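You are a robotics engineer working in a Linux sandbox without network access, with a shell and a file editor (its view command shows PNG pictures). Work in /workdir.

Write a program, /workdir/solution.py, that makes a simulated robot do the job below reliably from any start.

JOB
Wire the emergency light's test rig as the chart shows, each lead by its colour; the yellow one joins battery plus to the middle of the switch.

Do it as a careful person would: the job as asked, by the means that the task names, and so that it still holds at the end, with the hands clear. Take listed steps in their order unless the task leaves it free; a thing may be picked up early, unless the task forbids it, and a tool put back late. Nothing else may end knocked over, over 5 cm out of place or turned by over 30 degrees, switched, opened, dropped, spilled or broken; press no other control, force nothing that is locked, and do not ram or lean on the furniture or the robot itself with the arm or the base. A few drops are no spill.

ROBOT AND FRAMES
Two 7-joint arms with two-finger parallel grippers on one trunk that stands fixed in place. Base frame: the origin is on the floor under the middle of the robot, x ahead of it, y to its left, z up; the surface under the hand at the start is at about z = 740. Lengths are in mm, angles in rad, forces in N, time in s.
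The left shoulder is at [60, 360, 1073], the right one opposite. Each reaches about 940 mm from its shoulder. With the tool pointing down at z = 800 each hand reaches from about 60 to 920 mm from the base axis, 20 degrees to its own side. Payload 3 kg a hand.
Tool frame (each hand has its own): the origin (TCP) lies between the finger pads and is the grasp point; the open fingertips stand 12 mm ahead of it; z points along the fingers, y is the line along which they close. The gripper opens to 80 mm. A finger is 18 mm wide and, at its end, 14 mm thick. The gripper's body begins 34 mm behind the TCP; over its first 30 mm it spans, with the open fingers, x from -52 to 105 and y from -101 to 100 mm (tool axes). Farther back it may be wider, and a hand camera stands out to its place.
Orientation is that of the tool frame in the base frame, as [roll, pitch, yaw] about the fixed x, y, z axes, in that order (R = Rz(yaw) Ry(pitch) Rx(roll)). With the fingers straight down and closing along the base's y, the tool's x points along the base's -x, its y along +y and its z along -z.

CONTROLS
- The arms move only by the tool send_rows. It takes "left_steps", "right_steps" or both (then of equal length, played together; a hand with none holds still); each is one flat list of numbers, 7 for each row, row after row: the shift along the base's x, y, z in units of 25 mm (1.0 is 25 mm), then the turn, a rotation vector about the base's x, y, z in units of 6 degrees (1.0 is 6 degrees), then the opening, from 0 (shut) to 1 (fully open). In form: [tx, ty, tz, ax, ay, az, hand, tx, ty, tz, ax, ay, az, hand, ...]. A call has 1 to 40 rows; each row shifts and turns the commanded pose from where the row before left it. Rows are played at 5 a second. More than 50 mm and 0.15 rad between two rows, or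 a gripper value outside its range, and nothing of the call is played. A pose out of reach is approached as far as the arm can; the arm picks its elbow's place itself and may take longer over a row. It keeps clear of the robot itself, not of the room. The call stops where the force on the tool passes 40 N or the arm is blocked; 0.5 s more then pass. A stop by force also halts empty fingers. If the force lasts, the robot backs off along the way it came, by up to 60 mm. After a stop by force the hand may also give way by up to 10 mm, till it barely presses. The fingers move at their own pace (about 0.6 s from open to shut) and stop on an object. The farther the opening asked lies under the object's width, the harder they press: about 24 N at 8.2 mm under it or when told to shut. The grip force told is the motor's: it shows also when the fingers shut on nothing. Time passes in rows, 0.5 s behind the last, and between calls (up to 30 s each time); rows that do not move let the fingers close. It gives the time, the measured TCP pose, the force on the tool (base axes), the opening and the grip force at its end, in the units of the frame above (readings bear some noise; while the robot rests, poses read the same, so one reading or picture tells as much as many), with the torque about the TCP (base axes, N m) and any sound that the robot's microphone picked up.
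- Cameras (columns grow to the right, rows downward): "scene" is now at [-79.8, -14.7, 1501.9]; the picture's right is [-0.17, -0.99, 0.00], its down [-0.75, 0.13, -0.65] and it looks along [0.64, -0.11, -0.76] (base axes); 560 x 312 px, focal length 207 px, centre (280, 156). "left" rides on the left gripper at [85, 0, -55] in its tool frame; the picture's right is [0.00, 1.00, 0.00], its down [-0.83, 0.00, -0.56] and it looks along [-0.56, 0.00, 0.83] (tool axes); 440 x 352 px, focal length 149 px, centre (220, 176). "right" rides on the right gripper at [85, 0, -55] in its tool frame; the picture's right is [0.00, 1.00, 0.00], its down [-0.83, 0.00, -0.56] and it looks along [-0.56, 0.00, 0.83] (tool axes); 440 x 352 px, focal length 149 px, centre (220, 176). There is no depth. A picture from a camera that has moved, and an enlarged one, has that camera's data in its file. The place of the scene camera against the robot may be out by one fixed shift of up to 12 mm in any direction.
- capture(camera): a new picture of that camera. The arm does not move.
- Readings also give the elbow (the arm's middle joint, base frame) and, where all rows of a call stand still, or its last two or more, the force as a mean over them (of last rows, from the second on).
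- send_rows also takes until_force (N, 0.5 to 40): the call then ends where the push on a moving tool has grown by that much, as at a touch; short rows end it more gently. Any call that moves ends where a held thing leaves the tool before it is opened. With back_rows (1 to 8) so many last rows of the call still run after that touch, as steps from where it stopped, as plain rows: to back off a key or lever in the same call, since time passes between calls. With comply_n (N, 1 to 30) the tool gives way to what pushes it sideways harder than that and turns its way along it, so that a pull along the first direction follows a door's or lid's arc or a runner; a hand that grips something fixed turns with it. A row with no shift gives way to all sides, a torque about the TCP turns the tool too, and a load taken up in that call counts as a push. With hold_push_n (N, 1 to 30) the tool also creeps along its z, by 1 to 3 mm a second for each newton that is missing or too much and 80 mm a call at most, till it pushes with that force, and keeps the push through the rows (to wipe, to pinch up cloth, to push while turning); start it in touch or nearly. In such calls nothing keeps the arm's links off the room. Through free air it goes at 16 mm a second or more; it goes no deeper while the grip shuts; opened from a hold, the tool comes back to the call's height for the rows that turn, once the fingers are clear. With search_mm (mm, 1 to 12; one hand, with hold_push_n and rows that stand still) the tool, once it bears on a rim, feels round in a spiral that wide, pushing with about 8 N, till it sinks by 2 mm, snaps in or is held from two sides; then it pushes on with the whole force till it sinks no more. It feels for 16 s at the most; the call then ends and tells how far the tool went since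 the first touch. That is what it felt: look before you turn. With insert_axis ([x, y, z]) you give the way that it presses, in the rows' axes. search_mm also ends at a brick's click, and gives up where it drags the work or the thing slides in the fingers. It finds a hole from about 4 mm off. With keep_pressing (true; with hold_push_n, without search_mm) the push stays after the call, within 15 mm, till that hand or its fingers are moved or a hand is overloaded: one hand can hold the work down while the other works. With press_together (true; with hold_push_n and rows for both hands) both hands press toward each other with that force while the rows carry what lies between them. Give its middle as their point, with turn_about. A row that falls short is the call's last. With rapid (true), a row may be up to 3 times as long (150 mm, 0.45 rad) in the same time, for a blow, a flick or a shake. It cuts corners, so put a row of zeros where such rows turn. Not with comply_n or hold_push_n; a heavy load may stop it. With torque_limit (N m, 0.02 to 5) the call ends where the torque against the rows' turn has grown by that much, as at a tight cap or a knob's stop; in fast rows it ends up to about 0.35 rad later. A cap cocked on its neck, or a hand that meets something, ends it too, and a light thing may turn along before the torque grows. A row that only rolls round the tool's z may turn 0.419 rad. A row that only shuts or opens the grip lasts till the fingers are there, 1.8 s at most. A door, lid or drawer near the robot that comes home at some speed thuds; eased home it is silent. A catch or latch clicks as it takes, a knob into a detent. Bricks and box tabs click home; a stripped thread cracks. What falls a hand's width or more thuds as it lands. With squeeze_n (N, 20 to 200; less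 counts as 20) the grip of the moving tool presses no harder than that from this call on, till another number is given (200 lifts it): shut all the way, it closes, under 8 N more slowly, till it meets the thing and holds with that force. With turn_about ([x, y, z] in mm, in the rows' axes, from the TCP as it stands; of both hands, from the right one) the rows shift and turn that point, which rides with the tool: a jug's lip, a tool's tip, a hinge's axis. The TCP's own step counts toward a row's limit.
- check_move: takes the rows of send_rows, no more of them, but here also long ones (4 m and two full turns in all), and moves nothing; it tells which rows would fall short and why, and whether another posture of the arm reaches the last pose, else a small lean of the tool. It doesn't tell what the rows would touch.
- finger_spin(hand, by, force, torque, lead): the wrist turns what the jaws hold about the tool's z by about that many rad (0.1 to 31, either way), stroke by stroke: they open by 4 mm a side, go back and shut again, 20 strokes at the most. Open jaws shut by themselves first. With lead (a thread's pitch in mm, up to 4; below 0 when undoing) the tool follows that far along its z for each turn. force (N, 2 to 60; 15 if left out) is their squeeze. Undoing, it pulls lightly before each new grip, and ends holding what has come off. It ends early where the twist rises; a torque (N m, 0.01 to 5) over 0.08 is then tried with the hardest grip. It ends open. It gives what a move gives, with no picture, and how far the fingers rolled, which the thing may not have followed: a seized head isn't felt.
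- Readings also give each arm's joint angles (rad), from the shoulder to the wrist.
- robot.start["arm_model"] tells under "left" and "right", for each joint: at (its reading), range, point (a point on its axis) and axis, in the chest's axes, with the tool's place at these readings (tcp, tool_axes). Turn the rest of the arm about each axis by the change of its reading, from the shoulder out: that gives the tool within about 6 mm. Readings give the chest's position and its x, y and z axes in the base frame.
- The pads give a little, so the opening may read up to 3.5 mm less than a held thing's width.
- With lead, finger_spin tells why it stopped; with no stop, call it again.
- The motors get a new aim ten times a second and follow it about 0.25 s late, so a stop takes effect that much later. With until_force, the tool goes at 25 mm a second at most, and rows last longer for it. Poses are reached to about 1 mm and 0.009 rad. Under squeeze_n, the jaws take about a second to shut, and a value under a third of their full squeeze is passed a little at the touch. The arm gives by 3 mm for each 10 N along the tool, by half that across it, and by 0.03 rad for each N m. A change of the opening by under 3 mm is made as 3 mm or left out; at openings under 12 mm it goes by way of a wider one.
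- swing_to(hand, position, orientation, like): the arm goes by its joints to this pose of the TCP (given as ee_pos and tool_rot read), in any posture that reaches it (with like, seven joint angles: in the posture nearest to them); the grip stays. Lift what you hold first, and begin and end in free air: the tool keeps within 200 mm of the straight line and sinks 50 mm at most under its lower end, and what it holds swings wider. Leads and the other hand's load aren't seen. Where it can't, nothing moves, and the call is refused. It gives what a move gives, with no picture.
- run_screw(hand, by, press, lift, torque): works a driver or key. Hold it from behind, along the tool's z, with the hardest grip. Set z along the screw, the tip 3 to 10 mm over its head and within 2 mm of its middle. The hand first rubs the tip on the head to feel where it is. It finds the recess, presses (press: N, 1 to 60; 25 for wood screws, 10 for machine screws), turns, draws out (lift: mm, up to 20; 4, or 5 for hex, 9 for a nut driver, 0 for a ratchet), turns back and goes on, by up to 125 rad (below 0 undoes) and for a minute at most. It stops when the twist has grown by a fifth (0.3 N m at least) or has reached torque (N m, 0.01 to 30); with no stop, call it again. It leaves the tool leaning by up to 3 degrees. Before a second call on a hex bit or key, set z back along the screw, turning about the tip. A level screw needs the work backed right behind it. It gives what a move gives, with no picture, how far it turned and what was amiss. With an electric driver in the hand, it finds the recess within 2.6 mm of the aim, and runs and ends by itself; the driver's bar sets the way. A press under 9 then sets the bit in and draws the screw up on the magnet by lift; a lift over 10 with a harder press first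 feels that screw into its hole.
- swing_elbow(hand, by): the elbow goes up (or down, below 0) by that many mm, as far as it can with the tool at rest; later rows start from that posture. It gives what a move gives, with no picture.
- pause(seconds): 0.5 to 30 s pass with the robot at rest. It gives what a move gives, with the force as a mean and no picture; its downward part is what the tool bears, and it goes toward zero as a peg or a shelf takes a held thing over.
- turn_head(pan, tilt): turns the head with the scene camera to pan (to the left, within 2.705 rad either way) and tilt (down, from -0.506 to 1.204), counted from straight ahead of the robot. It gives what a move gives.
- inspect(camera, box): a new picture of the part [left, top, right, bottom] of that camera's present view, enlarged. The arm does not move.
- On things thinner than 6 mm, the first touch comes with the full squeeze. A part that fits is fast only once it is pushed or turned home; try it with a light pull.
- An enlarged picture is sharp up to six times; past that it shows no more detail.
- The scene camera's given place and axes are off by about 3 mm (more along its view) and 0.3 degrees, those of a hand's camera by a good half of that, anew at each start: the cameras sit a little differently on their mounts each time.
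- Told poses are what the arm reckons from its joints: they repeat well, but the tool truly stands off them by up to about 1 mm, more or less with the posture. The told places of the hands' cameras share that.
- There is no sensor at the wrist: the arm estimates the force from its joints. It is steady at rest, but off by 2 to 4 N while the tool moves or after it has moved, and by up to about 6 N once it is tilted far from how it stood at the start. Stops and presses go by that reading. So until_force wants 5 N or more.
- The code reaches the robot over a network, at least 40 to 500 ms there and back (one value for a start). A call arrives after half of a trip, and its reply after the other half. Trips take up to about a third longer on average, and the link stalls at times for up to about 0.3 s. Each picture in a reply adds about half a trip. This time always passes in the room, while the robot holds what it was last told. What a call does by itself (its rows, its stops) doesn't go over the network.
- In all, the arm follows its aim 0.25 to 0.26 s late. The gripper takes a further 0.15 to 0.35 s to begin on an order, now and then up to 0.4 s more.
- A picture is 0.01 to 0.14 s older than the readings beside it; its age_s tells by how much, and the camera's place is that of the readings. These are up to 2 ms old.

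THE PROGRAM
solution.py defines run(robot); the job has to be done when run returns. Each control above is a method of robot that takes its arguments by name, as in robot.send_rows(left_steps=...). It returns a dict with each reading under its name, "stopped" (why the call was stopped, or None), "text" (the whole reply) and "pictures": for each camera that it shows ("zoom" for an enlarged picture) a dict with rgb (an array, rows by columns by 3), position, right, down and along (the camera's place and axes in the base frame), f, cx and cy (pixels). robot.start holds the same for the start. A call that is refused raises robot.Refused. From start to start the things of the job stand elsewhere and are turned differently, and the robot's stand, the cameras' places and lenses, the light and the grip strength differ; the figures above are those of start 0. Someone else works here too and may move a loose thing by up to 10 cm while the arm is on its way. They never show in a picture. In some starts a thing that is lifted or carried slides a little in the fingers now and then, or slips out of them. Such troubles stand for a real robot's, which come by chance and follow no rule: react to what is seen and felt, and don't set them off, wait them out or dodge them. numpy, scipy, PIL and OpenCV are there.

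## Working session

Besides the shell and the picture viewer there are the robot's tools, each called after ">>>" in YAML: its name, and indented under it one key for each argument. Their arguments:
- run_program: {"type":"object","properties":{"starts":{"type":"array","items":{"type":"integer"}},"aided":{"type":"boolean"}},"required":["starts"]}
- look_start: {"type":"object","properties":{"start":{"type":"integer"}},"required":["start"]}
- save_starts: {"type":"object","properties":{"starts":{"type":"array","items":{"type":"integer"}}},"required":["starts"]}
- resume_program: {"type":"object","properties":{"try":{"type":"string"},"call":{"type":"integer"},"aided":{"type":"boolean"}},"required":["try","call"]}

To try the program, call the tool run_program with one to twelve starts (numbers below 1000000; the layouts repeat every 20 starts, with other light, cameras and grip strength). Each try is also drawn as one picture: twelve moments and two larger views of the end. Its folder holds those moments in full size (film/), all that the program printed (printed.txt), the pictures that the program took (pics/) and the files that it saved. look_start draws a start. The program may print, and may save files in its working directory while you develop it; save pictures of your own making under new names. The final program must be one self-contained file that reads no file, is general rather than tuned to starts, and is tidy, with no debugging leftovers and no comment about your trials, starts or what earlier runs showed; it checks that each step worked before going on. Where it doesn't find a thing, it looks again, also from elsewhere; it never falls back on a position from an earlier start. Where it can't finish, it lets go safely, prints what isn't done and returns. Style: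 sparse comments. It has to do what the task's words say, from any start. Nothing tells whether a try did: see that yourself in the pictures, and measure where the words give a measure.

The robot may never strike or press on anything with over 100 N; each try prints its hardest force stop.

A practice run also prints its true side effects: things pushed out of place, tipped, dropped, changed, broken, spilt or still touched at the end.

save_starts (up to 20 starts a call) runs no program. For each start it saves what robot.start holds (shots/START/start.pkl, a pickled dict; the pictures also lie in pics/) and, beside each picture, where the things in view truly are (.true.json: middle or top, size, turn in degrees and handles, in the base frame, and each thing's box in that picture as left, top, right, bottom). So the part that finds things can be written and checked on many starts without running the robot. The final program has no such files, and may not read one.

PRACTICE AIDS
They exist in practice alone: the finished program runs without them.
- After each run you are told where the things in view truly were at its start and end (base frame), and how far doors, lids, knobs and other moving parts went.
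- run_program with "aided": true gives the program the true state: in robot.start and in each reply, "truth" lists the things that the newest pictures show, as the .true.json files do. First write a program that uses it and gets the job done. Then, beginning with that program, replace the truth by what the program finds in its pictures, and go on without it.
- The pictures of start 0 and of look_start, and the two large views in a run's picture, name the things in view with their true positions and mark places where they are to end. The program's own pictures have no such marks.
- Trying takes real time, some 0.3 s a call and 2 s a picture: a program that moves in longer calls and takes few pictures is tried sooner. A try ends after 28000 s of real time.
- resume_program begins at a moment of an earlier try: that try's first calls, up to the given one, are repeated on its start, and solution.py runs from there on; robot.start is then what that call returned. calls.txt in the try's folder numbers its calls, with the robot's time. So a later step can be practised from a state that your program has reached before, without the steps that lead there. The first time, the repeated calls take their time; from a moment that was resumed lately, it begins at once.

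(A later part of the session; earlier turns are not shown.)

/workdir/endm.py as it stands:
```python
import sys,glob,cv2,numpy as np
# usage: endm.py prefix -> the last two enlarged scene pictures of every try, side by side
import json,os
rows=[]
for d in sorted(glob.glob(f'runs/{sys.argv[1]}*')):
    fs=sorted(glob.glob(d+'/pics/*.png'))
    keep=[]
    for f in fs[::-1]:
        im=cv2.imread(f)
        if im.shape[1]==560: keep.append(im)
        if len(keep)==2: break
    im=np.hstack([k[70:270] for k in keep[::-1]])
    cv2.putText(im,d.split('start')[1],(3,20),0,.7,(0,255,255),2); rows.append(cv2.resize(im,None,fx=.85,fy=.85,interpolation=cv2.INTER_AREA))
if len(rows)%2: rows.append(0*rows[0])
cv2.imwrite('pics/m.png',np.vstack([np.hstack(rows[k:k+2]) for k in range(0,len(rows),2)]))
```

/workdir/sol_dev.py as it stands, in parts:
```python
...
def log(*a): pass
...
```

>>> run_program:
  starts: [54412,65513,76614,87715,98816,109917,211018,322119,433220,544340,655443,766547]

```text
start 54412: the program ran to its end; ended at 547 s after 291 calls; force stops 0; side effects: none; picture: runs/049_start54412/film.png
truly, at the start (base frame, mm): white patch lead middle [390.0, 233.0, 742.0]; white plug middle [473.0, 304.0, 746.0], turned -63.0 degrees; white plug middle [495.0, 261.0, 746.0], turned -63.0 degrees; red patch lead middle [515.0, 122.0, 743.0]; red plug middle [574.0, 166.0, 746.0], turned -70.0 degrees; red plug middle [590.0, 121.0, 746.0], turned -70.0 degrees; black patch lead middle [457.0, 20.0, 745.0]; black plug middle [507.0, 83.0, 746.0], turned -55.0 degrees; black plug middle [534.0, 43.0, 746.0], turned -55.0 degrees; blue patch lead middle [455.0, -33.0, 744.0]; blue plug middle [524.0, -8.0, 747.0], turned -90.0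 degrees; blue plug middle [527.0, -56.0, 746.0], turned -88.0 degrees; purple patch lead middle [393.0, -110.0, 743.0]; purple plug middle [464.0, -87.0, 746.0], turned -91.0 degrees; purple plug middle [464.0, -135.0, 746.0], turned -91.0 degrees; black patch lead middle [508.0, -213.0, 743.0]
truly, at the end (base frame, mm): white patch lead middle [529.0, -30.0, 759.0]; white plug middle [623.0, 64.0, 776.0], turned -90.0 degrees; white plug middle [623.0, -124.0, 776.0], turned -90.0 degrees; red patch lead middle [554.0, 154.0, 765.0]; red plug middle [623.0, 174.0, 776.0], turned -90.0 degrees; red plug middle [623.0, 128.0, 776.0], turned -90.0 degrees; black patch lead middle [552.0, 148.0, 771.0]; black plug middle [623.0, 206.0, 776.0], turned -90.0 degrees; black plug middle [623.0, 96.0, 776.0], turned -90.0 degrees; blue patch lead middle [600.0, 17.0, 759.0]; blue plug middle [623.0, -14.0, 776.0], turned -90.0 degrees; blue plug middle [623.0, 32.0, 776.0], turned -90.0 degrees; purple patch lead middle [555.0, -118.0, 767.0]; purple plug middle [623.0, -78.0, 776.0], turned -90.0 degrees; purple plug middle [623.0, -156.0, 776.0], turned -90.0 degrees; black patch lead middle [553.0, -211.0, 770.0]

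start 65513: the program ran to its end; ended at 520 s after 267 calls; force stops 0; side effects: none; picture: runs/049_start65513/film.png
truly, at the start (base frame, mm): white patch lead middle [347.0, 492.0, 742.0]; white plug middle [450.0, 456.0, 746.0], turned -122.0 degrees; white plug middle [424.0, 415.0, 746.0], turned -122.0 degrees; red patch lead middle [350.0, 327.0, 743.0]; red plug middle [421.0, 350.0, 746.0], turned -91.0 degrees; red plug middle [420.0, 302.0, 746.0], turned -91.0 degrees; black patch lead middle [405.0, 220.0, 743.0]; black plug middle [484.0, 234.0, 746.0], turned -98.0 degrees; black plug middle [477.0, 186.0, 746.0], turned -98.0 degrees; blue patch lead middle [314.0, 165.0, 743.0]; blue plug middle [385.0, 142.0, 746.0], turned -127.0 degrees; blue plug middle [356.0, 104.0, 746.0], turned -127.0 degrees; purple patch lead middle [403.0, 85.0, 743.0]; purple plug middle [475.0, 114.0, 746.0], turned -94.0 degrees; purple plug middle [471.0, 66.0, 746.0], turned -94.0 degrees; black patch lead middle [418.0, -94.0, 743.0]
truly, at the end (base frame, mm): white patch lead middle [429.0, 120.0, 759.0]; white plug middle [523.0, 214.0, 776.0], turned -90.0 degrees; white plug middle [523.0, 26.0, 776.0], turned -90.0 degrees; red patch lead middle [453.0, 300.0, 771.0]; red plug middle [523.0, 324.0, 776.0], turned -89.0 degrees; red plug middle [523.0, 278.0, 776.0], turned -90.0 degrees; black patch lead middle [452.0, 302.0, 766.0]; black plug middle [523.0, 356.0, 776.0], turned -90.0 degrees; black plug middle [523.0, 246.0, 776.0], turned -90.0 degrees; blue patch lead middle [456.0, 165.0, 761.0]; blue plug middle [523.0, 182.0, 776.0], turned -90.0 degrees; blue plug middle [523.0, 136.0, 775.0], turned -89.0 degrees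; purple patch lead middle [456.0, 26.0, 767.0]; purple plug middle [523.0, 72.0, 776.0], turned -90.0 degrees; purple plug middle [523.0, -6.0, 776.0], turned -90.0 degrees; black patch lead middle [453.0, -60.0, 770.0]

start 76614: the program ran to its end; ended at 482 s after 294 calls; force stops 0; side effects: none; picture: runs/049_start76614/film.png
truly, at the start (base frame, mm): white patch lead middle [529.0, 286.0, 742.0]; white plug middle [633.0, 315.0, 746.0], turned -77.0 degrees; white plug middle [636.0, 270.0, 746.0], turned -89.0 degrees; red patch lead middle [543.0, 211.0, 743.0]; red plug middle [616.0, 228.0, 746.0], turned -93.0 degrees; red plug middle [610.0, 181.0, 746.0], turned -96.0 degrees; black patch lead middle [557.0, 95.0, 743.0]; black plug middle [624.0, 138.0, 746.0], turned -75.0 degrees; black plug middle [637.0, 92.0, 746.0], turned -75.0 degrees; blue patch lead middle [447.0, -4.0, 743.0]; blue plug middle [520.0, 13.0, 746.0], turned -95.0 degrees; blue plug middle [515.0, -35.0, 746.0], turned -95.0 degrees; purple patch lead middle [549.0, -44.0, 743.0]; purple plug middle [605.0, 10.0, 746.0], turned -82.0 degrees; purple plug middle [611.0, -37.0, 746.0], turned -82.0 degrees; black patch lead middle [456.0, -239.0, 743.0]
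truly, at the end (base frame, mm): white patch lead middle [580.0, -28.0, 759.0]; white plug middle [673.0, 64.0, 776.0], turned -90.0 degrees; white plug middle [673.0, -124.0, 776.0], turned -90.0 degrees; red patch lead middle [603.0, 151.0, 767.0]; red plug middle [673.0, 174.0, 776.0], turned -90.0 degrees; red plug middle [673.0, 128.0, 776.0], turned -90.0 degrees; black patch lead middle [603.0, 146.0, 770.0]; black plug middle [673.0, 206.0, 776.0], turned -90.0 degrees; black plug middle [673.0, 96.0, 776.0], turned -90.0 degrees; blue patch lead middle [604.0, 10.0, 764.0]; blue plug middle [673.0, 32.0, 776.0], turned -90.0 degrees; blue plug middle [673.0, -14.0, 776.0], turned -90.0 degrees; purple patch lead middle [609.0, -132.0, 765.0]; purple plug middle [673.0, -78.0, 776.0], turned -90.0 degrees; purple plug middle [673.0, -156.0, 776.0], turned -90.0 degrees; black patch lead middle [603.0, -209.0, 771.0]

start 87715: the program ran to its end; ended at 475 s after 254 calls; force stops 0; side effects: none; picture: runs/049_start87715/film.png
truly, at the start (base frame, mm): white patch lead middle [390.0, 433.0, 742.0]; white plug middle [499.0, 431.0, 746.0], turned -104.0 degrees; white plug middle [488.0, 385.0, 746.0], turned -104.0 degrees; red patch lead middle [264.0, 220.0, 743.0]; red plug middle [318.0, 271.0, 746.0], turned -65.0 degrees; red plug middle [338.0, 228.0, 746.0], turned -65.0 degrees; black patch lead middle [408.0, 90.0, 743.0]; black plug middle [469.0, 142.0, 746.0], turned -67.0 degrees; black plug middle [488.0, 97.0, 746.0], turned -67.0 degrees; blue patch lead middle [348.0, 60.0, 744.0]; blue plug middle [419.0, 85.0, 746.0], turned -89.0 degrees; blue plug middle [419.0, 34.0, 746.0], turned -92.0 degrees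; purple patch lead middle [277.0, -28.0, 743.0]; purple plug middle [341.0, 10.0, 746.0], turned -78.0 degrees; purple plug middle [352.0, -37.0, 746.0], turned -78.0 degrees; black patch lead middle [353.0, -145.0, 743.0]
truly, at the end (base frame, mm): white patch lead middle [429.0, 71.0, 760.0]; white plug middle [523.0, 164.0, 776.0], turned -90.0 degrees; white plug middle [523.0, -24.0, 776.0], turned -90.0 degrees; red patch lead middle [453.0, 250.0, 768.0]; red plug middle [523.0, 228.0, 776.0], turned -90.0 degrees; black patch lead middle [454.0, 251.0, 761.0]; black plug middle [523.0, 306.0, 776.0], turned -90.0 degrees; black plug middle [523.0, 196.0, 776.0], turned -90.0 degrees; blue patch lead middle [453.0, 109.0, 770.0]; blue plug middle [523.0, 132.0, 776.0], turned -90.0 degrees; blue plug middle [523.0, 86.0, 776.0], turned -90.0 degrees; purple patch lead middle [455.0, -17.0, 766.0]; purple plug middle [523.0, 22.0, 776.0], turned -90.0 degrees; purple plug middle [523.0, -56.0, 776.0], turned -90.0 degrees; black patch lead middle [453.0, -112.0, 770.0]; black plug middle [523.0, -88.0, 776.0], turned -89.0 degrees

start 98816: the program ran to its end; ended at 436 s after 246 calls; force stops 0; side effects: none; picture: runs/049_start98816/film.png
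truly, at the start (base frame, mm): white patch lead middle [402.0, 398.0, 742.0]; white plug middle [484.0, 470.0, 746.0], turned -61.0 degrees; white plug middle [507.0, 428.0, 746.0], turned -61.0 degrees; red patch lead middle [531.0, 391.0, 743.0]; red plug middle [586.0, 442.0, 746.0], turned -65.0 degrees; red plug middle [606.0, 399.0, 746.0], turned -65.0 degrees; black patch lead middle [478.0, 336.0, 743.0]; black plug middle [558.0, 330.0, 746.0], turned -112.0 degrees; black plug middle [540.0, 285.0, 746.0], turned -112.0 degrees; blue patch lead middle [500.0, 157.0, 743.0]; blue plug middle [575.0, 150.0, 746.0], turned -114.0 degrees; blue plug middle [555.0, 106.0, 746.0], turned -113.0 degrees; purple patch lead middle [419.0, 23.0, 743.0]; purple plug middle [480.0, 66.0, 746.0], turned -74.0 degrees; purple plug middle [494.0, 20.0, 746.0], turned -74.0 degrees; black patch lead middle [511.0, -95.0, 743.0]
truly, at the end (base frame, mm): white patch lead middle [529.0, 121.0, 759.0]; white plug middle [623.0, 214.0, 776.0], turned -90.0 degrees; white plug middle [623.0, 26.0, 776.0], turned -90.0 degrees; red patch lead middle [554.0, 301.0, 765.0]; red plug middle [623.0, 324.0, 776.0], turned -90.0 degrees; red plug middle [623.0, 278.0, 776.0], turned -90.0 degrees; black patch lead middle [553.0, 299.0, 762.0]; black plug middle [623.0, 355.0, 775.0], turned -89.0 degrees; black plug middle [623.0, 246.0, 776.0], turned -90.0 degrees; blue patch lead middle [553.0, 160.0, 770.0]; blue plug middle [623.0, 182.0, 776.0], turned -90.0 degrees; blue plug middle [623.0, 136.0, 776.0], turned -90.0 degrees; purple patch lead middle [555.0, 32.0, 767.0]; purple plug middle [623.0, 72.0, 776.0], turned -90.0 degrees; purple plug middle [623.0, -6.0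, 776.0], turned -90.0 degrees; black patch lead middle [553.0, -60.0, 770.0]

start 109917: the program ran to its end; ended at 770 s after 460 calls; force stops 0; side effects: none; picture: runs/049_start109917/film.png
truly, at the start (base frame, mm): white patch lead middle [553.0, 389.0, 742.0]; white plug middle [656.0, 424.0, 746.0], turned -83.0 degrees; white plug middle [661.0, 377.0, 746.0], turned -83.0 degrees; red patch lead middle [520.0, 327.0, 743.0]; red plug middle [594.0, 333.0, 746.0], turned -105.0 degrees; red plug middle [582.0, 286.0, 746.0], turned -105.0 degrees; black patch lead middle [605.0, 175.0, 743.0]; black plug middle [661.0, 232.0, 746.0], turned -62.0 degrees; black plug middle [683.0, 190.0, 746.0], turned -62.0 degrees; blue patch lead middle [602.0, 73.0, 743.0]; blue plug middle [660.0, 120.0, 746.0], turned -71.0 degrees; blue plug middle [676.0, 74.0, 746.0], turned -71.0 degrees; purple patch lead middle [617.0, -31.0, 743.0]; purple plug middle [687.0, -5.0, 746.0], turned -89.0 degrees; purple plug middle [688.0, -53.0, 746.0], turned -89.0 degrees; black patch lead middle [531.0, -111.0, 743.0]
truly, at the end (base frame, mm): white patch lead middle [630.0, 72.0, 759.0]; white plug middle [723.0, 164.0, 776.0], turned -90.0 degrees; white plug middle [723.0, -24.0, 776.0], turned -90.0 degrees; red patch lead middle [654.0, 253.0, 766.0]; red plug middle [723.0, 274.0, 776.0], turned -90.0 degrees; red plug middle [723.0, 228.0, 776.0], turned -90.0 degrees; black patch lead middle [653.0, 252.0, 764.0]; black plug middle [723.0, 306.0, 776.0], turned -90.0 degrees; black plug middle [723.0, 196.0, 776.0], turned -90.0 degrees; blue patch lead middle [653.0, 109.0, 770.0]; blue plug middle [723.0, 132.0, 776.0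], turned -90.0 degrees; blue plug middle [723.0, 86.0, 776.0], turned -90.0 degrees; purple patch lead middle [655.0, -16.0, 765.0]; purple plug middle [723.0, 22.0, 776.0], turned -90.0 degrees; purple plug middle [723.0, -56.0, 776.0], turned -90.0 degrees; black patch lead middle [653.0, -110.0, 769.0]

start 211018: the program ran to its end; ended at 511 s after 252 calls; force stops 0; side effects: none; picture: runs/049_start211018/film.png
truly, at the start (base frame, mm): white patch lead middle [376.0, 294.0, 742.0]; white plug middle [469.0, 349.0, 746.0], turned -72.0 degrees; white plug middle [484.0, 304.0, 746.0], turned -72.0 degrees; red patch lead middle [396.0, 265.0, 745.0]; red plug middle [470.0, 258.0, 746.0], turned -113.0 degrees; red plug middle [451.0, 215.0, 746.0], turned -113.0 degrees; black patch lead middle [446.0, 174.0, 743.0]; black plug middle [526.0, 181.0, 746.0], turned -103.0 degrees; black plug middle [515.0, 134.0, 746.0], turned -102.0 degrees; blue patch lead middle [390.0, 64.0, 743.0]; blue plug middle [465.0, 58.0, 746.0], turned -113.0 degrees; blue plug middle [446.0, 14.0, 746.0], turned -113.0 degrees; purple patch lead middle [393.0, -65.0, 743.0]; purple plug middle [465.0, -44.0, 746.0], turned -92.0 degrees; purple plug middle [462.0, -92.0, 746.0], turned -92.0 degrees; black patch lead middle [441.0, -217.0, 743.0]
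truly, at the end (base frame, mm): white patch lead middle [479.0, 20.0, 759.0]; white plug middle [573.0, 114.0, 776.0], turned -90.0 degrees; white plug middle [573.0, -74.0, 776.0], turned -90.0 degrees; red patch lead middle [504.0, 204.0, 763.0]; red plug middle [573.0, 225.0, 775.0], turned -92.0 degrees; red plug middle [573.0, 178.0, 775.0], turned -89.0 degrees; black patch lead middle [503.0, 199.0, 764.0]; black plug middle [573.0, 256.0, 776.0], turned -90.0 degrees; black plug middle [573.0, 146.0, 776.0], turned -90.0 degrees; blue patch lead middle [503.0, 60.0, 770.0]; blue plug middle [573.0, 82.0, 776.0], turned -90.0 degrees; blue plug middle [573.0, 36.0, 776.0], turned -90.0 degrees; purple patch lead middle [505.0, -66.0, 766.0]; purple plug middle [573.0, -28.0, 776.0], turned -90.0 degrees; purple plug middle [573.0, -106.0, 776.0], turned -90.0 degrees; black patch lead middle [503.0, -160.0, 770.0]

start 322119: the program ran to its end; ended at 453 s after 253 calls; force stops 0; side effects: none; picture: runs/049_start322119/film.png
truly, at the start (base frame, mm): white patch lead middle [339.0, 276.0, 742.0]; white plug middle [446.0, 296.0, 746.0], turned -67.0 degrees; red patch lead middle [320.0, 202.0, 743.0]; black patch lead middle [420.0, 144.0, 743.0]; black plug middle [502.0, 140.0, 746.0], turned -118.0 degrees; black plug middle [479.0, 98.0, 746.0], turned -118.0 degrees; blue patch lead middle [391.0, 41.0, 743.0]; blue plug middle [465.0, 31.0, 746.0], turned -116.0 degrees; blue plug middle [443.0, -12.0, 746.0], turned -116.0 degrees; purple patch lead middle [400.0, -126.0, 743.0]; purple plug middle [442.0, -64.0, 746.0], turned -53.0 degrees; purple plug middle [471.0, -103.0, 746.0], turned -53.0 degrees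; black patch lead middle [365.0, -185.0, 743.0]; black plug middle [439.0, -198.0, 746.0], turned -119.0 degrees; black plug middle [415.0, -240.0, 746.0], turned -119.0 degrees; yellow patch lead middle [507.0, -337.0, 742.0]
truly, at the end (base frame, mm): white patch lead middle [479.0, 20.0, 759.0]; white plug middle [573.0, 114.0, 776.0], turned -90.0 degrees; white plug middle [573.0, -74.0, 776.0], turned -90.0 degrees; red patch lead middle [503.0, 204.0, 767.0]; red plug middle [573.0, 224.0, 776.0], turned -90.0 degrees; red plug middle [573.0, 178.0, 775.0], turned -84.0 degrees; black patch lead middle [503.0, 196.0, 766.0]; black plug middle [573.0, 256.0, 776.0], turned -90.0 degrees; black plug middle [573.0, 146.0, 776.0], turned -90.0 degrees; blue patch lead middle [503.0, 60.0, 770.0]; blue plug middle [573.0, 82.0, 776.0], turned -90.0 degrees; blue plug middle [573.0, 36.0, 776.0], turned -90.0 degrees; purple patch lead middle [505.0, -66.0, 764.0]; purple plug middle [573.0, -28.0, 776.0], turned -90.0 degrees; purple plug middle [573.0, -106.0, 776.0], turned -90.0 degrees; black patch lead middle [503.0, -160.0, 771.0]

start 433220: the program ran to its end; ended at 504 s after 291 calls; force stops 0; side effects: none; picture: runs/049_start433220/film.png
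truly, at the start (base frame, mm): white patch lead middle [591.0, 301.0, 742.0]; white plug middle [699.0, 287.0, 746.0], turned -110.0 degrees; white plug middle [683.0, 242.0, 746.0], turned -110.0 degrees; red patch lead middle [514.0, 124.0, 743.0]; red plug middle [569.0, 175.0, 746.0], turned -65.0 degrees; red plug middle [589.0, 131.0, 746.0], turned -65.0 degrees; black patch lead middle [578.0, 100.0, 743.0]; black plug middle [660.0, 118.0, 746.0], turned -111.0 degrees; black plug middle [642.0, 73.0, 746.0], turned -111.0 degrees; blue patch lead middle [519.0, -37.0, 743.0]; blue plug middle [580.0, 6.0, 746.0], turned -74.0 degrees; blue plug middle [593.0, -41.0, 746.0], turned -74.0 degrees; purple patch lead middle [550.0, -128.0, 743.0]; purple plug middle [623.0, -111.0, 746.0], turned -96.0 degrees; purple plug middle [618.0, -159.0, 746.0], turned -96.0 degrees; black patch lead middle [531.0, -303.0, 743.0]
truly, at the end (base frame, mm): white patch lead middle [629.0, -29.0, 760.0]; white plug middle [723.0, 64.0, 776.0], turned -89.0 degrees; white plug middle [723.0, -124.0, 776.0], turned -90.0 degrees; red patch lead middle [655.0, 152.0, 763.0]; red plug middle [723.0, 174.0, 776.0], turned -90.0 degrees; red plug middle [723.0, 128.0, 776.0], turned -90.0 degrees; black patch lead middle [656.0, 148.0, 759.0]; black plug middle [723.0, 206.0, 776.0], turned -90.0 degrees; black plug middle [723.0, 96.0, 777.0], turned -90.0 degrees; blue patch lead middle [653.0, 9.0, 770.0]; blue plug middle [723.0, 32.0, 776.0], turned -90.0 degrees; blue plug middle [723.0, -14.0, 776.0], turned -90.0 degrees; purple patch lead middle [655.0, -116.0, 765.0]; purple plug middle [723.0, -78.0, 776.0], turned -90.0 degrees; purple plug middle [723.0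, -156.0, 776.0], turned -90.0 degrees; black patch lead middle [653.0, -211.0, 770.0]

start 544340: the program ran to its end; ended at 534 s after 273 calls; force stops 0; side effects: none; picture: runs/049_start544340/film.png
truly, at the start (base frame, mm): white patch lead middle [591.0, 301.0, 742.0]; white plug middle [699.0, 288.0, 746.0], turned -110.0 degrees; white plug middle [683.0, 242.0, 746.0], turned -110.0 degrees; red patch lead middle [514.0, 124.0, 743.0]; red plug middle [569.0, 175.0, 746.0], turned -65.0 degrees; red plug middle [589.0, 132.0, 746.0], turned -65.0 degrees; black patch lead middle [578.0, 101.0, 743.0]; black plug middle [659.0, 118.0, 746.0], turned -111.0 degrees; black plug middle [642.0, 73.0, 746.0], turned -111.0 degrees; blue patch lead middle [519.0, -36.0, 743.0]; blue plug middle [580.0, 6.0, 746.0], turned -74.0 degrees; blue plug middle [593.0, -40.0, 746.0], turned -74.0 degrees; purple patch lead middle [550.0, -127.0, 743.0]; purple plug middle [623.0, -111.0, 746.0], turned -96.0 degrees; purple plug middle [618.0, -159.0, 746.0], turned -96.0 degrees; black patch lead middle [531.0, -303.0, 743.0]
truly, at the end (base frame, mm): white patch lead middle [629.0, -28.0, 759.0]; white plug middle [723.0, 64.0, 776.0], turned -89.0 degrees; white plug middle [723.0, -124.0, 776.0], turned -90.0 degrees; red patch lead middle [654.0, 154.0, 765.0]; red plug middle [723.0, 174.0, 776.0], turned -90.0 degrees; red plug middle [723.0, 128.0, 776.0], turned -90.0 degrees; black patch lead middle [655.0, 142.0, 764.0]; black plug middle [723.0, 206.0, 776.0], turned -90.0 degrees; black plug middle [723.0, 96.0, 776.0], turned -90.0 degrees; blue patch lead middle [653.0, 11.0, 770.0]; blue plug middle [723.0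, 32.0, 776.0], turned -90.0 degrees; blue plug middle [723.0, -14.0, 776.0], turned -91.0 degrees; purple patch lead middle [655.0, -115.0, 765.0]; purple plug middle [723.0, -78.0, 776.0], turned -90.0 degrees; purple plug middle [723.0, -156.0, 776.0], turned -90.0 degrees; black patch lead middle [653.0, -209.0, 771.0]

start 655443: the program ran to its end; ended at 542 s after 257 calls; force stops 0; side effects: none; picture: runs/049_start655443/film.png
truly, at the start (base frame, mm): white patch lead middle [398.0, 454.0, 742.0]; white plug middle [501.0, 416.0, 746.0], turned -123.0 degrees; white plug middle [475.0, 376.0, 746.0], turned -123.0 degrees; red patch lead middle [302.0, 357.0, 743.0]; red plug middle [376.0, 370.0, 746.0], turned -99.0 degrees; red plug middle [369.0, 323.0, 746.0], turned -99.0 degrees; black patch lead middle [359.0, 295.0, 743.0]; black plug middle [441.0, 288.0, 746.0], turned -119.0 degrees; black plug middle [418.0, 246.0, 746.0], turned -119.0 degrees; blue patch lead middle [385.0, 130.0, 743.0]; blue plug middle [446.0, 172.0, 746.0], turned -74.0 degrees; blue plug middle [460.0, 126.0, 746.0], turned -74.0 degrees; purple patch lead middle [400.0, 71.0, 743.0]; purple plug middle [475.0, 66.0, 746.0], turned -113.0 degrees; purple plug middle [456.0, 22.0, 746.0], turned -113.0 degrees; black patch lead middle [342.0, -100.0, 743.0]
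truly, at the end (base frame, mm): white patch lead middle [439.0, 122.0, 769.0]; white plug middle [523.0, 26.0, 776.0], turned -90.0 degrees; white plug middle [523.0, 214.0, 776.0], turned 90.0 degrees; red patch lead middle [454.0, 303.0, 767.0]; red plug middle [523.0, 324.0, 776.0], turned -90.0 degrees; red plug middle [523.0, 278.0, 776.0], turned -90.0 degrees; black patch lead middle [453.0, 297.0, 764.0]; black plug middle [523.0, 356.0, 776.0], turned -90.0 degrees; black plug middle [523.0, 246.0, 776.0], turned -90.0 degrees; blue patch lead middle [453.0, 160.0, 770.0]; blue plug middle [523.0, 182.0, 776.0], turned -90.0 degrees; blue plug middle [523.0, 136.0, 776.0], turned -90.0 degrees; purple patch lead middle [454.0, 32.0, 769.0]; purple plug middle [523.0, 72.0, 776.0], turned -90.0 degrees; purple plug middle [523.0, -6.0, 776.0], turned -90.0 degrees; black patch lead middle [453.0, -60.0, 770.0]

start 766547: the program ran to its end; ended at 559 s after 287 calls; force stops 0; side effects: none; picture: runs/049_start766547/film.png
truly, at the start (base frame, mm): white patch lead middle [514.0, 439.0, 742.0]; white plug middle [620.0, 465.0, 746.0], turned -89.0 degrees; white plug middle [621.0, 417.0, 746.0], turned -89.0 degrees; red patch lead middle [566.0, 379.0, 743.0]; red plug middle [638.0, 360.0, 746.0], turned -124.0 degrees; red plug middle [612.0, 320.0, 746.0], turned -124.0 degrees; black patch lead middle [515.0, 231.0, 743.0]; black plug middle [584.0, 271.0, 746.0], turned -77.0 degrees; black plug middle [594.0, 224.0, 746.0], turned -77.0 degrees; blue patch lead middle [555.0, 80.0, 743.0]; blue plug middle [612.0, 129.0, 746.0], turned -68.0 degrees; blue plug middle [630.0, 84.0, 746.0], turned -68.0 degrees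; purple patch lead middle [604.0, 35.0, 743.0]; purple plug middle [675.0, 33.0, 746.0], turned -109.0 degrees; purple plug middle [659.0, -13.0, 746.0], turned -109.0 degrees; black patch lead middle [489.0, 17.0, 743.0]
truly, at the end (base frame, mm): white patch lead middle [629.0, 121.0, 759.0]; white plug middle [723.0, 214.0, 776.0], turned -90.0 degrees; white plug middle [723.0, 26.0, 776.0], turned -90.0 degrees; red patch lead middle [653.0, 301.0, 770.0]; red plug middle [723.0, 324.0, 776.0], turned -90.0 degrees; red plug middle [723.0, 278.0, 776.0], turned -90.0 degrees; black patch lead middle [654.0, 300.0, 761.0]; black plug middle [723.0, 356.0, 776.0], turned -90.0 degrees; black plug middle [723.0, 246.0, 776.0], turned -90.0 degrees; blue patch lead middle [654.0, 160.0, 764.0]; blue plug middle [723.0, 182.0, 776.0], turned -90.0 degrees; blue plug middle [723.0, 136.0, 776.0], turned -90.0 degrees; purple patch lead middle [657.0, 36.0, 766.0]; purple plug middle [723.0, 72.0, 776.0], turned -90.0 degrees; purple plug middle [723.0, -6.0, 776.0], turned -90.0 degrees; black patch lead middle [654.0, -62.0, 764.0]
```

```bash
cd /workdir && python rep.py 049; python endm.py 049
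```

```text
049_start109917 END 14 [0, 0, 0, 0, 0, 0, 6] bl0 bl3 re1^ re2 pu8 pu10 bl5 bl6 bl11 bl12 wh9 wh4 ye7 ye7 ye7 ye13 ye7! ye13 ye13 ye13
     38.3 black 3 | plug [-132.77   51.57] 741.85 yaw -0.66 pitch 0.13 misfit 0.05
     375.4 yellow 7 | set down [230. 165.] 6.5 [-3.9 -1.  13.2]
     399.2 yellow 7 | plug [216.86 150.48] 752.11 yaw 1.05 pitch -0.38 misfit 0.01
     399.2 yellow 7 | set down [220. 195.] 13.3 [-6.6  5.8 22.5]
     399.2 yellow 7 | push [16.74 28.07] 1.0 28.0 13.3 10.9 [-3.2 -0.1  2.1]
     399.2 yellow 7 | felt [16.75 26.87] 3.5 28.0 13.3 10.9 [-5.9  1.9  4.2]
     399.2 yellow 7 | set down [100. 175.] 11.2 [-5.9  5.3 20.5]
     399.2 yellow 7 | TROUBLE the plug did not go into switch MID
     399.2 yellow 7 | sweep
     470.1 yellow 7 | felt [16.37 20.47] 0.0 28.02 8.5 10.6 [-2.6 -0.7  1.2]
     470.1 yellow 7 | sweep
     522.5 yellow 13 | plug [ 29.08 169.78] 745.6 yaw -2.16 pitch -0.03 misfit 0.12
     522.5 yellow 13 | set down [ 80. 195.] 8.2 [-4.7  2.7 15.6]
     522.5 yellow 13 | sweep
     570.4 yellow 7 | * 583.2 pop None
     570.4 yellow 7 | felt [16.27 19.07] 0.5 28.27 8.0 10.9 [-2.9  0.6  1.6]
     570.4 yellow 7 | sweep
     626.9 yellow 13 | grasp left [464.58 -40.11 756.2 ] -2.28 direct False cost 644.06 op 23.0 entry -24
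     626.9 yellow 13 | set down [130. 205.] 9.7 [-6.   7.  21.5]
     626.9 yellow 13 | sweep
     671.6 yellow 13 | set down [170. 175.] 9.6 [-3.9 -2.9 19.1]
     671.6 yellow 13 | push [235.79  14.24] 0.6 28.04 9.6 10.4 [-11.4  -1.5   4.7]
     671.6 yellow 13 | felt [235.69  12.54] 0.6 28.04 9.6 10.4 [-2.   0.8  1.7]
     671.6 yellow 13 | set down [250.  85.] 9.5 [-6.9  0.1 18.4]
     671.6 yellow 13 | TROUBLE the plug did not go into battery +
     671.6 yellow 13 | sweep
     741.5 yellow 13 | felt [235.78  17.64] 2.0 27.89 7.5 10.4 [-7.1 -0.1  2.4]
049_start211018 END 14 [0, 0, 0, 0, 0, 0, 0] bl3 re1^ bl0 re2 bl5 bl6 pu8 pu10 bl11 bl12 wh9 wh4 ye7 ye13
049_start322119 END 14 [0, 0, 0, 0, 0, 0, 0] re1 re2 bl0 bl3 bl5 bl6 pu8 pu10 bl11 bl12 wh9 wh4 ye7 ye13
     41.4 red 2 | plug [-159.9   163.68] 746.96 yaw -1.77 pitch 0.14 misfit 0.02
049_start433220 END 14 [0, 0, 0, 0, 0, 1, 0] bl0^ bl3 re1^ re2 pu8 pu10 bl5 bl6 bl11 bl12 ye7 ye13 wh9 wh9 wh4
     54.8 black 3 | plug [-140.28  197.95] 749.86 yaw -2.03 pitch -0.12 misfit 0.03
     54.8 black 3 | grasp left [541.93 113.53 756.2 ] -2.28 cost 70.83 op 28.0 entry 50
     54.8 black 3 | set down [-120.  125.] 6.3 [-2.3  3.2 11.1]
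     105.5 red 1 | grasp left [582.55 168.47 754.2 ] 0.29 cost 47.32 op 24.0 entry -50
     360.2 yellow 7 | plug [336.37  46.04] 742.78 yaw 0.33 pitch 0.03 misfit 0.02
     419.3 white 9 | plug [-271.89   53.28] 741.81 yaw -0.35 pitch 0.03 misfit 0.03
     419.3 white 9 | set down [-210.  175.] 7.5 [-4.5  0.6 17.7]
049_start54412 END 14 [0, 0, 1, 0, 0, 0, 0] re1^ re2 bl0 bl3 bl5 bl5! bl12 bl11 pu10 pu8 bl6 wh9 wh4 ye7 ye13
     127.5 black 3 | set down [-110.   85.] 9.2 [-3.9  3.3 19.3]
     203.1 blue 5 | * 218.9 pop None
049_start544340 END 14 [0, 0, 0, 0, 0, 1, 0] re1^ bl0 bl3 re2 pu8 pu10 bl11 bl12 bl5 bl6 wh9 ye7 ye13 wh9 wh4
     366.6 white 9 | set down [-210.  175.] 6.8 [-3.4  1.6 16.7]
049_start65513 END 14 [0, 0, 0, 0, 0, 0, 0] re2 re1 bl0 bl3 bl5^ bl6 pu10 pu8 bl11 bl12 wh9 wh4 ye7 ye13
     203.2 blue 6 | set down [90. 85.] 9.5 [-4.8  3.8 19.2]
049_start655443 END 14 [0, 0, 0, 0, 0, 0, 0] bl0 bl3 re1^ re2 bl5 bl6 pu10 pu8 bl11 bl12 wh9 wh4 ye7 ye13
     88.8 red 1 | grasp left [374.42 371.54 754.2 ] -0.19 cost 49.36 op 24.0 entry -36
049_start76614 END 14 [0, 1, 0, 0, 0, 1, 0] bl3 bl0> re2 re1 bl5^ pu10 pu8 bl6 bl11 bl12 bl0 wh9 ye7 ye13 wh9 wh4
     39.7 black 0 | set down [-180.  165.] 7.3 [-5.6  2.3 16.2]
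     341.7 white 9 | set down [-240.  165.] 7.8 [-4.7  1.7 16.3]
049_start766547 END 14 [0, 0, 0, 0, 0, 0, 1] re2 re1 bl5^ bl6 bl3^ bl0 bl12^ pu8 pu10 bl11 wh9 wh4 ye7 ye7 ye13
     456.0 yellow 7 | set down [190. 175.] 7.8 [-5.  -2.5 16.6]
049_start87715 END 14 [0, 0, 0, 0, 0, 0, 0] re2 re1 bl0^ bl3 bl5 bl6 bl12 bl11 pu10 pu8 ye7 ye13 wh9 wh4
     46.6 red 1 | grasp left [345.16 275.55 754.2 ] 1.71 cost 91.14 op 32.0 entry 0
049_start98816 END 14 [0, 0, 0, 0, 0, 0, 0] bl5 bl6 bl3 bl0 pu10 pu8 re2 re1 bl11 bl12 wh9 wh4 ye7 ye13
```

View /workdir/pics/m.png

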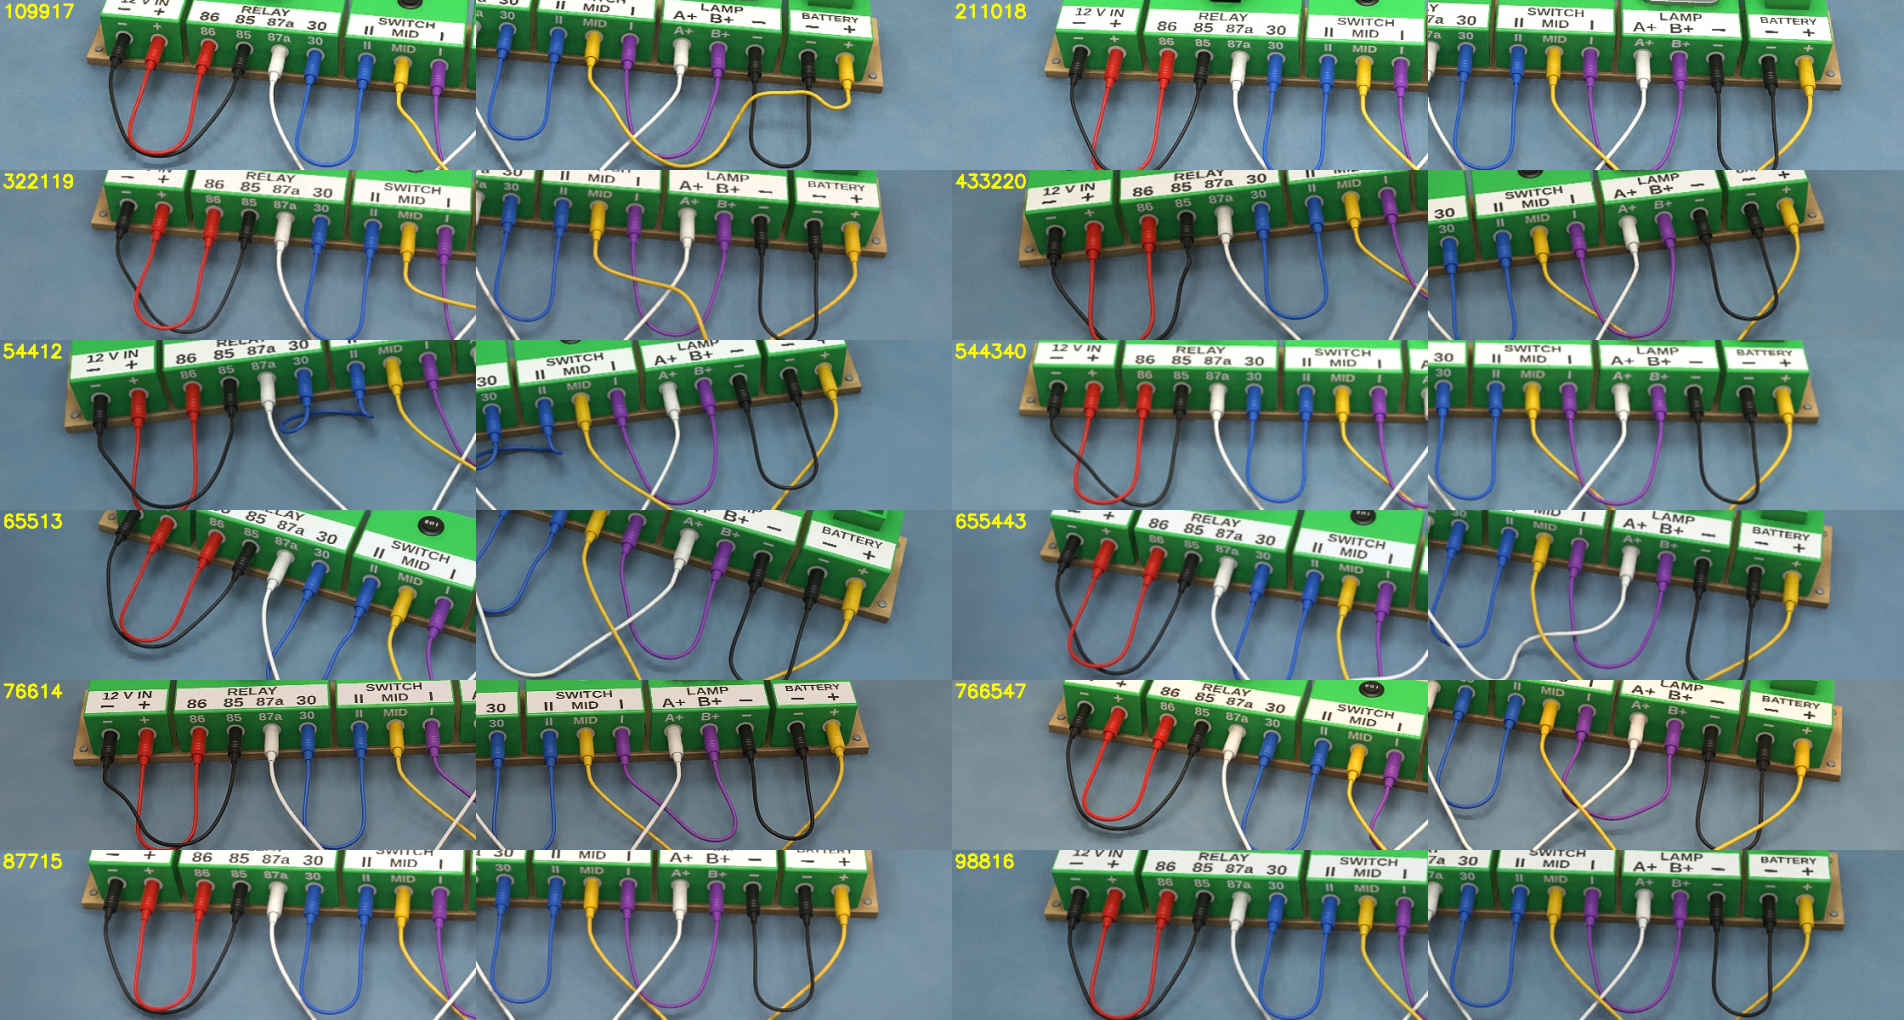

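```bash
cd /workdir && cp -r src src_v049; awk '/== 375.4/{f=1} f' runs/049_start109917/log.txt | grep -v "^socket\|^down\|^eased\|^shut" | cut -c1-140 | tr '\n' '|' | sed 's/|  pic / /g' | tr '|' '\n'; python - <<'E'
import cv2,numpy as np,re
L=open('/workdir/runs/049_start109917/log.txt').read().split('\n')
items=[];t=0
for k,l in enumerate(L):
    nxt=L[k+1] if k+1<len(L) else ''
    if 'pic s' in l and nxt.startswith('==') and float(nxt.split()[1])>370:
        im=cv2.imread(f'/workdir/runs/049_start109917/{l.split()[1]}.jpg')[40:260,200:560]
        im=cv2.resize(im,None,fx=1.25,fy=1.25,interpolation=cv2.INTER_CUBIC)
        cv2.putText(im,l.split()[1]+' '+' '.join(nxt.split()[1:4]),(3,13),0,.45,(0,255,255),1); items.append(im)
cv2.imwrite('/workdir/pics/m2.png',np.vstack([np.hstack(items[:4]),np.hstack(items[4:8])]))
E
```

```text
== 375.4 yellow 7 [395.   -25.52] yaw -0.26  s050 s051
plug [394.7  -24.67] 745.49 yaw -0.26 pitch 0.04 misfit 0.01
grasp right [ 763.9  -323.61  754.2 ] -0.26 rev False direct False cost 539.85 op 24.0 entry 0
set down [230. 165.] 6.5 [-3.9 -1.  13.2] s052 s053 s054 s055
== 399.2 yellow 7 [216.23 144.85] yaw 1.43  s056 s057
plug [216.86 150.48] 752.11 yaw 1.05 pitch -0.38 misfit 0.01
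grasp left [ 589.71 -149.5   760.21] 1.05 rev False direct True cost 37.32 op 24.0 entry 0
set down [220. 195.] 13.3 [-6.6  5.8 22.5] s058 s059
ring [16.25  1.38] 16.0
   * 434.3 None stopped in row 9 (left hand): the force on the tool changed by as much as was asked; the commanded pose now li 
push [16.74 28.07] 1.0 28.0 13.3 10.9 [-3.2 -0.1  2.1]
   * 443.5 None stopped in row 5 (left hand): it sank and bears again, or is held from two sides; the commanded pose is now th 
felt [16.75 26.87] 3.5 28.0 13.3 10.9 [-5.9  1.9  4.2] s060
trouble the plug did not go into switch MID
set down [100. 175.] 11.2 [-5.9  5.3 20.5] s061
TROUBLE the plug did not go into switch MID s062 s063
sweep s064
== 470.1 yellow 7 [179.57 152.84] yaw -1.46  s065 s066
plug [180.19 153.86] 745.67 yaw -1.45 pitch 0.01 misfit 0.01
grasp left [ 587.25 -107.45  754.2 ] -1.45 rev False direct True cost 43.94 op 24.0 entry 24
landed [ 590.8 -130.5  756.5] [ 0.7 -0.3  1.1] 23.8 s067
ring [16.49  1.73] 16.0
   * 506.8 snap stopped in row 5 (left hand): it sank and bears again, or is held from two sides; the commanded pose is now th 
felt [16.37 20.47] 0.0 28.02 8.5 10.6 [-2.6 -0.7  1.2]
sweep s068
== 522.5 yellow 13 [ 28.29 167.61] yaw -2.21  s069 s070
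plug [ 29.08 169.78] 745.6 yaw -2.16 pitch -0.03 misfit 0.12
grasp left [572.91  43.11 754.2 ] -2.16 rev False direct False cost 552.59 op 24.0 entry 24
landed [559.5  23.  757.5] [-0.4  1.7  0.5] 23.8
set down [ 80. 195.] 8.2 [-4.7  2.7 15.6] s071
posture [ -72.1  535.9 1314.9] [ -67.  361. 1374.] [-65.9, 360.8, 1374.1] s072 s073
sweep
posture [ -76.9 -466.  1349.9] [ -73.  -391.9 1370. ] [-71.0, -393.8, 1370.1] s074
== 570.4 yellow 7 [0 0] yaw 0 RELAY
   * 583.2 pop None 
pulled 10.9 [0.6 0.1 0. ] s075
ring [16.42  1.43] 16.0
   * 610.7 snap stopped in row 5 (left hand): it sank and bears again, or is held from two sides; the commanded pose is now th 
felt [16.27 19.07] 0.5 28.27 8.0 10.9 [-2.9  0.6  1.6] s076 s077
sweep s078
== 626.9 yellow 13 [118.42 280.13] yaw -2.02  s079 s080
plug [118.43 281.17] 744.77 yaw -2.03 pitch 0.0 misfit 0.05
grasp left [464.58 -40.11 756.2 ] -2.28 rev False direct False cost 644.06 op 23.0 entry -24
landed [481.1 -21.7 757.3] [0.  0.4 0.5] 22.7
set down [130. 205.] 9.7 [-6.   7.  21.5] s081
posture [ -79.1  497.  1335. ] [ -67.  361. 1374.] [-68.0, 361.0, 1373.0] s082 s083
sweep s084
== 671.6 yellow 13 [130.65 195.11] yaw -0.17  s085 s086
plug [130.44 195.5 ] 746.63 yaw -0.17 pitch -0.01 misfit 0.04
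grasp right [542.86 -60.31 756.2 ] -0.17 rev False direct True cost 54.48 op 24.0 entry 24
landed [566.8 -64.5 757.1] [-0.9  0.   2.7] 23.8
set down [170. 175.] 9.6 [-3.9 -2.9 19.1] s087 s088
ring [235.66   0.5 ] 236.0
push [235.79  14.24] 0.6 28.04 9.6 10.4 [-11.4  -1.5   4.7]
   * 715.8 None stopped in row 5 (right hand): it sank and bears again, or is held from two sides; the commanded pose is now t 
felt [235.69  12.54] 0.6 28.04 9.6 10.4 [-2.   0.8  1.7] s089
trouble the plug did not go into battery +
set down [250.  85.] 9.5 [-6.9  0.1 18.4] s090
TROUBLE the plug did not go into battery + s091 s092
sweep s093
== 741.5 yellow 13 [247.66  96.29] yaw -0.29  s094 s095
plug [247.61  97.02] 745.44 yaw -0.3 pitch 0.02 misfit 0.01
grasp right [ 641.79 -176.79  754.2 ] -0.3 rev False direct True cost 35.44 op 24.0 entry 0 s096
ring [235.79   1.17] 236.0
   * 763.9 snap stopped in row 5 (right hand): it sank and bears again, or is held from two sides; the commanded pose is now t 
felt [235.78  17.64] 2.0 27.89 7.5 10.4 [-7.1 -0.1  2.4] s097 s098
END 14 [0, 0, 0, 0, 0, 0, 6]
```

View /workdir/pics/m2.png

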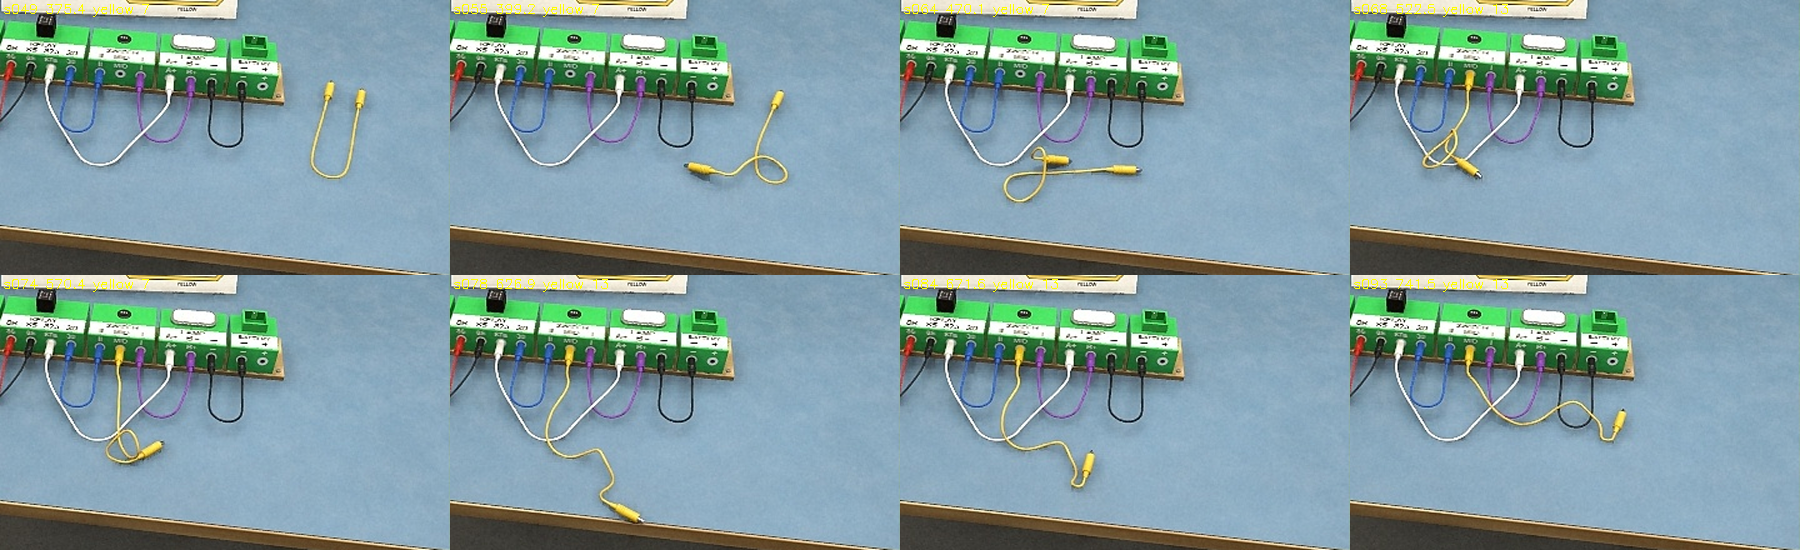

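```bash
cd /workdir && python strip.py && python -c "import solution" && cp solution.py final_b.py && md5sum solution.py && sed -n '1128,1215p' solution.py
```

```text
unused: ['_', '__init__', 'run']
undefined: ['trouble']
1214 lines, longest 128
d5b732c71ee2e7883430b3c8decb0592  solution.py
        try:
            route = self.route(lead, socket, way, self.body.place(hand))
            self.carry(hand, self.rig.point(SOCKET_U[socket], ahead + STANDOFF), self.rig.yaw, route)
            if "pop" in self.body.heard:
                raise Trouble("a plug was pulled out of its socket")
            self.seat(hand, socket, ahead, below)
        except Trouble:
            if self.holds(hand):
                self.set_down(hand, lead, socket)
            raise

    def connect(self, move):
        """Bring a plug to its socket, or to a better place from which to take it there."""
        lead, socket = move.before.lead, move.socket
        plug, grasp = self.study(lead, move.plug, socket)
        if grasp is None:
            raise Trouble(f"the fingers cannot get at the {plug.colour} plug")
        hand, shut_at = grasp.hand, self.pick(lead, grasp)
        ahead, below = (plug.middle - shut_at) @ heading(plug.yaw) + PIN_TIP, shut_at[2] - LYING
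        if move.way == "aside" or not grasp.direct:
            self.set_down(hand, lead, socket, grasp.reverse, LANE)
            return
        if not plug.lies_flat() or below > 9.5:
            below = self.set_down(hand, lead, socket)
        self.deliver(hand, lead, socket, move.way, ahead, below)

    def lay_anew(self, lead, socket):
        """Free a lead whose loose plug cannot be had: pull its other plug, lift it all and lay it down again."""
        body, rig = self.body, self.rig
        place = rig.point(SOCKET_U[socket], SEATED_V + 3, SOCKET_Z + GRASP_Z - LYING)
        hand = best_hand(place)
        self.move(hand, [(level(place, VIEW_Z), rig.yaw)], 240)
        shut_at = self.pick(lead, Grasp(hand, place, rig.yaw, opening=20.0))
        self.move(hand, [(shut_at - 30 * heading(rig.yaw), None)], 30)
        self.seated.remove(socket)
        body.heard = ""
        self.deliver(hand, lead, socket, "lifted", rig.local(shut_at)[1] - SEATED_V + PIN_TIP, shut_at[2] - SOCKET_Z)

    def attempt(self, lead, step, *arguments):
        """Try a step, and count a setback for its lead unless one more of its plugs is in afterwards."""
        before = len(self.open_sockets(lead))
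        try:
            step(*arguments)
        except Trouble as trouble:
            print(f"Setback with the {lead.colour} lead: {trouble}.")
        setback = len(self.open_sockets(lead)) >= before
        self.setbacks[lead] += setback
        self.let_go()
        if setback or "pop" in self.body.heard or len(self.seated) == len(SOCKETS):
            self.check_sockets()

    def advance(self, leads):
        """Look at the bench and take the next step with one of these leads."""
        self.survey(leads)
        waiting = sorted((stage for stage in self.stages if stage.lead in leads), key=lambda stage: self.setbacks[stage.lead])
        for stage in waiting:
            add_moves(self.rig, stage, self.failed)
            if stage.seated and (not stage.moves or self.setbacks[stage.lead] % 4 == 3):
                self.attempt(stage.lead, self.lay_anew, stage.lead, stage.seated[0])
                return
        if any(stage.moves for stage in waiting):
            move = next_move(self.rig, self.stages, self.setbacks)
            self.attempt(move.before.lead, self.connect, move)
            return
        for lead in leads:
            self.setbacks[lead] += 4

    def wire(self):
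        self.find_rig()
        while True:
            leads = [lead for lead in CHART if self.open_sockets(lead) and self.setbacks[lead] < MOST_SETBACKS]
            if not leads:
                return
            # The long leads lie over the short ones, so they come last.
            self.advance([lead for lead in leads if not lead.long] or leads)


def run(robot):
    job = Job(robot)
    try:
        job.wire()
    except Exception as trouble:
        print(f"Stopped: {trouble}.")
        job.let_go()
    for lead in CHART:
        for socket in job.open_sockets(lead):
            print(f"Not done: the {lead.colour} lead is not plugged into {SOCKETS[socket]}.")
```

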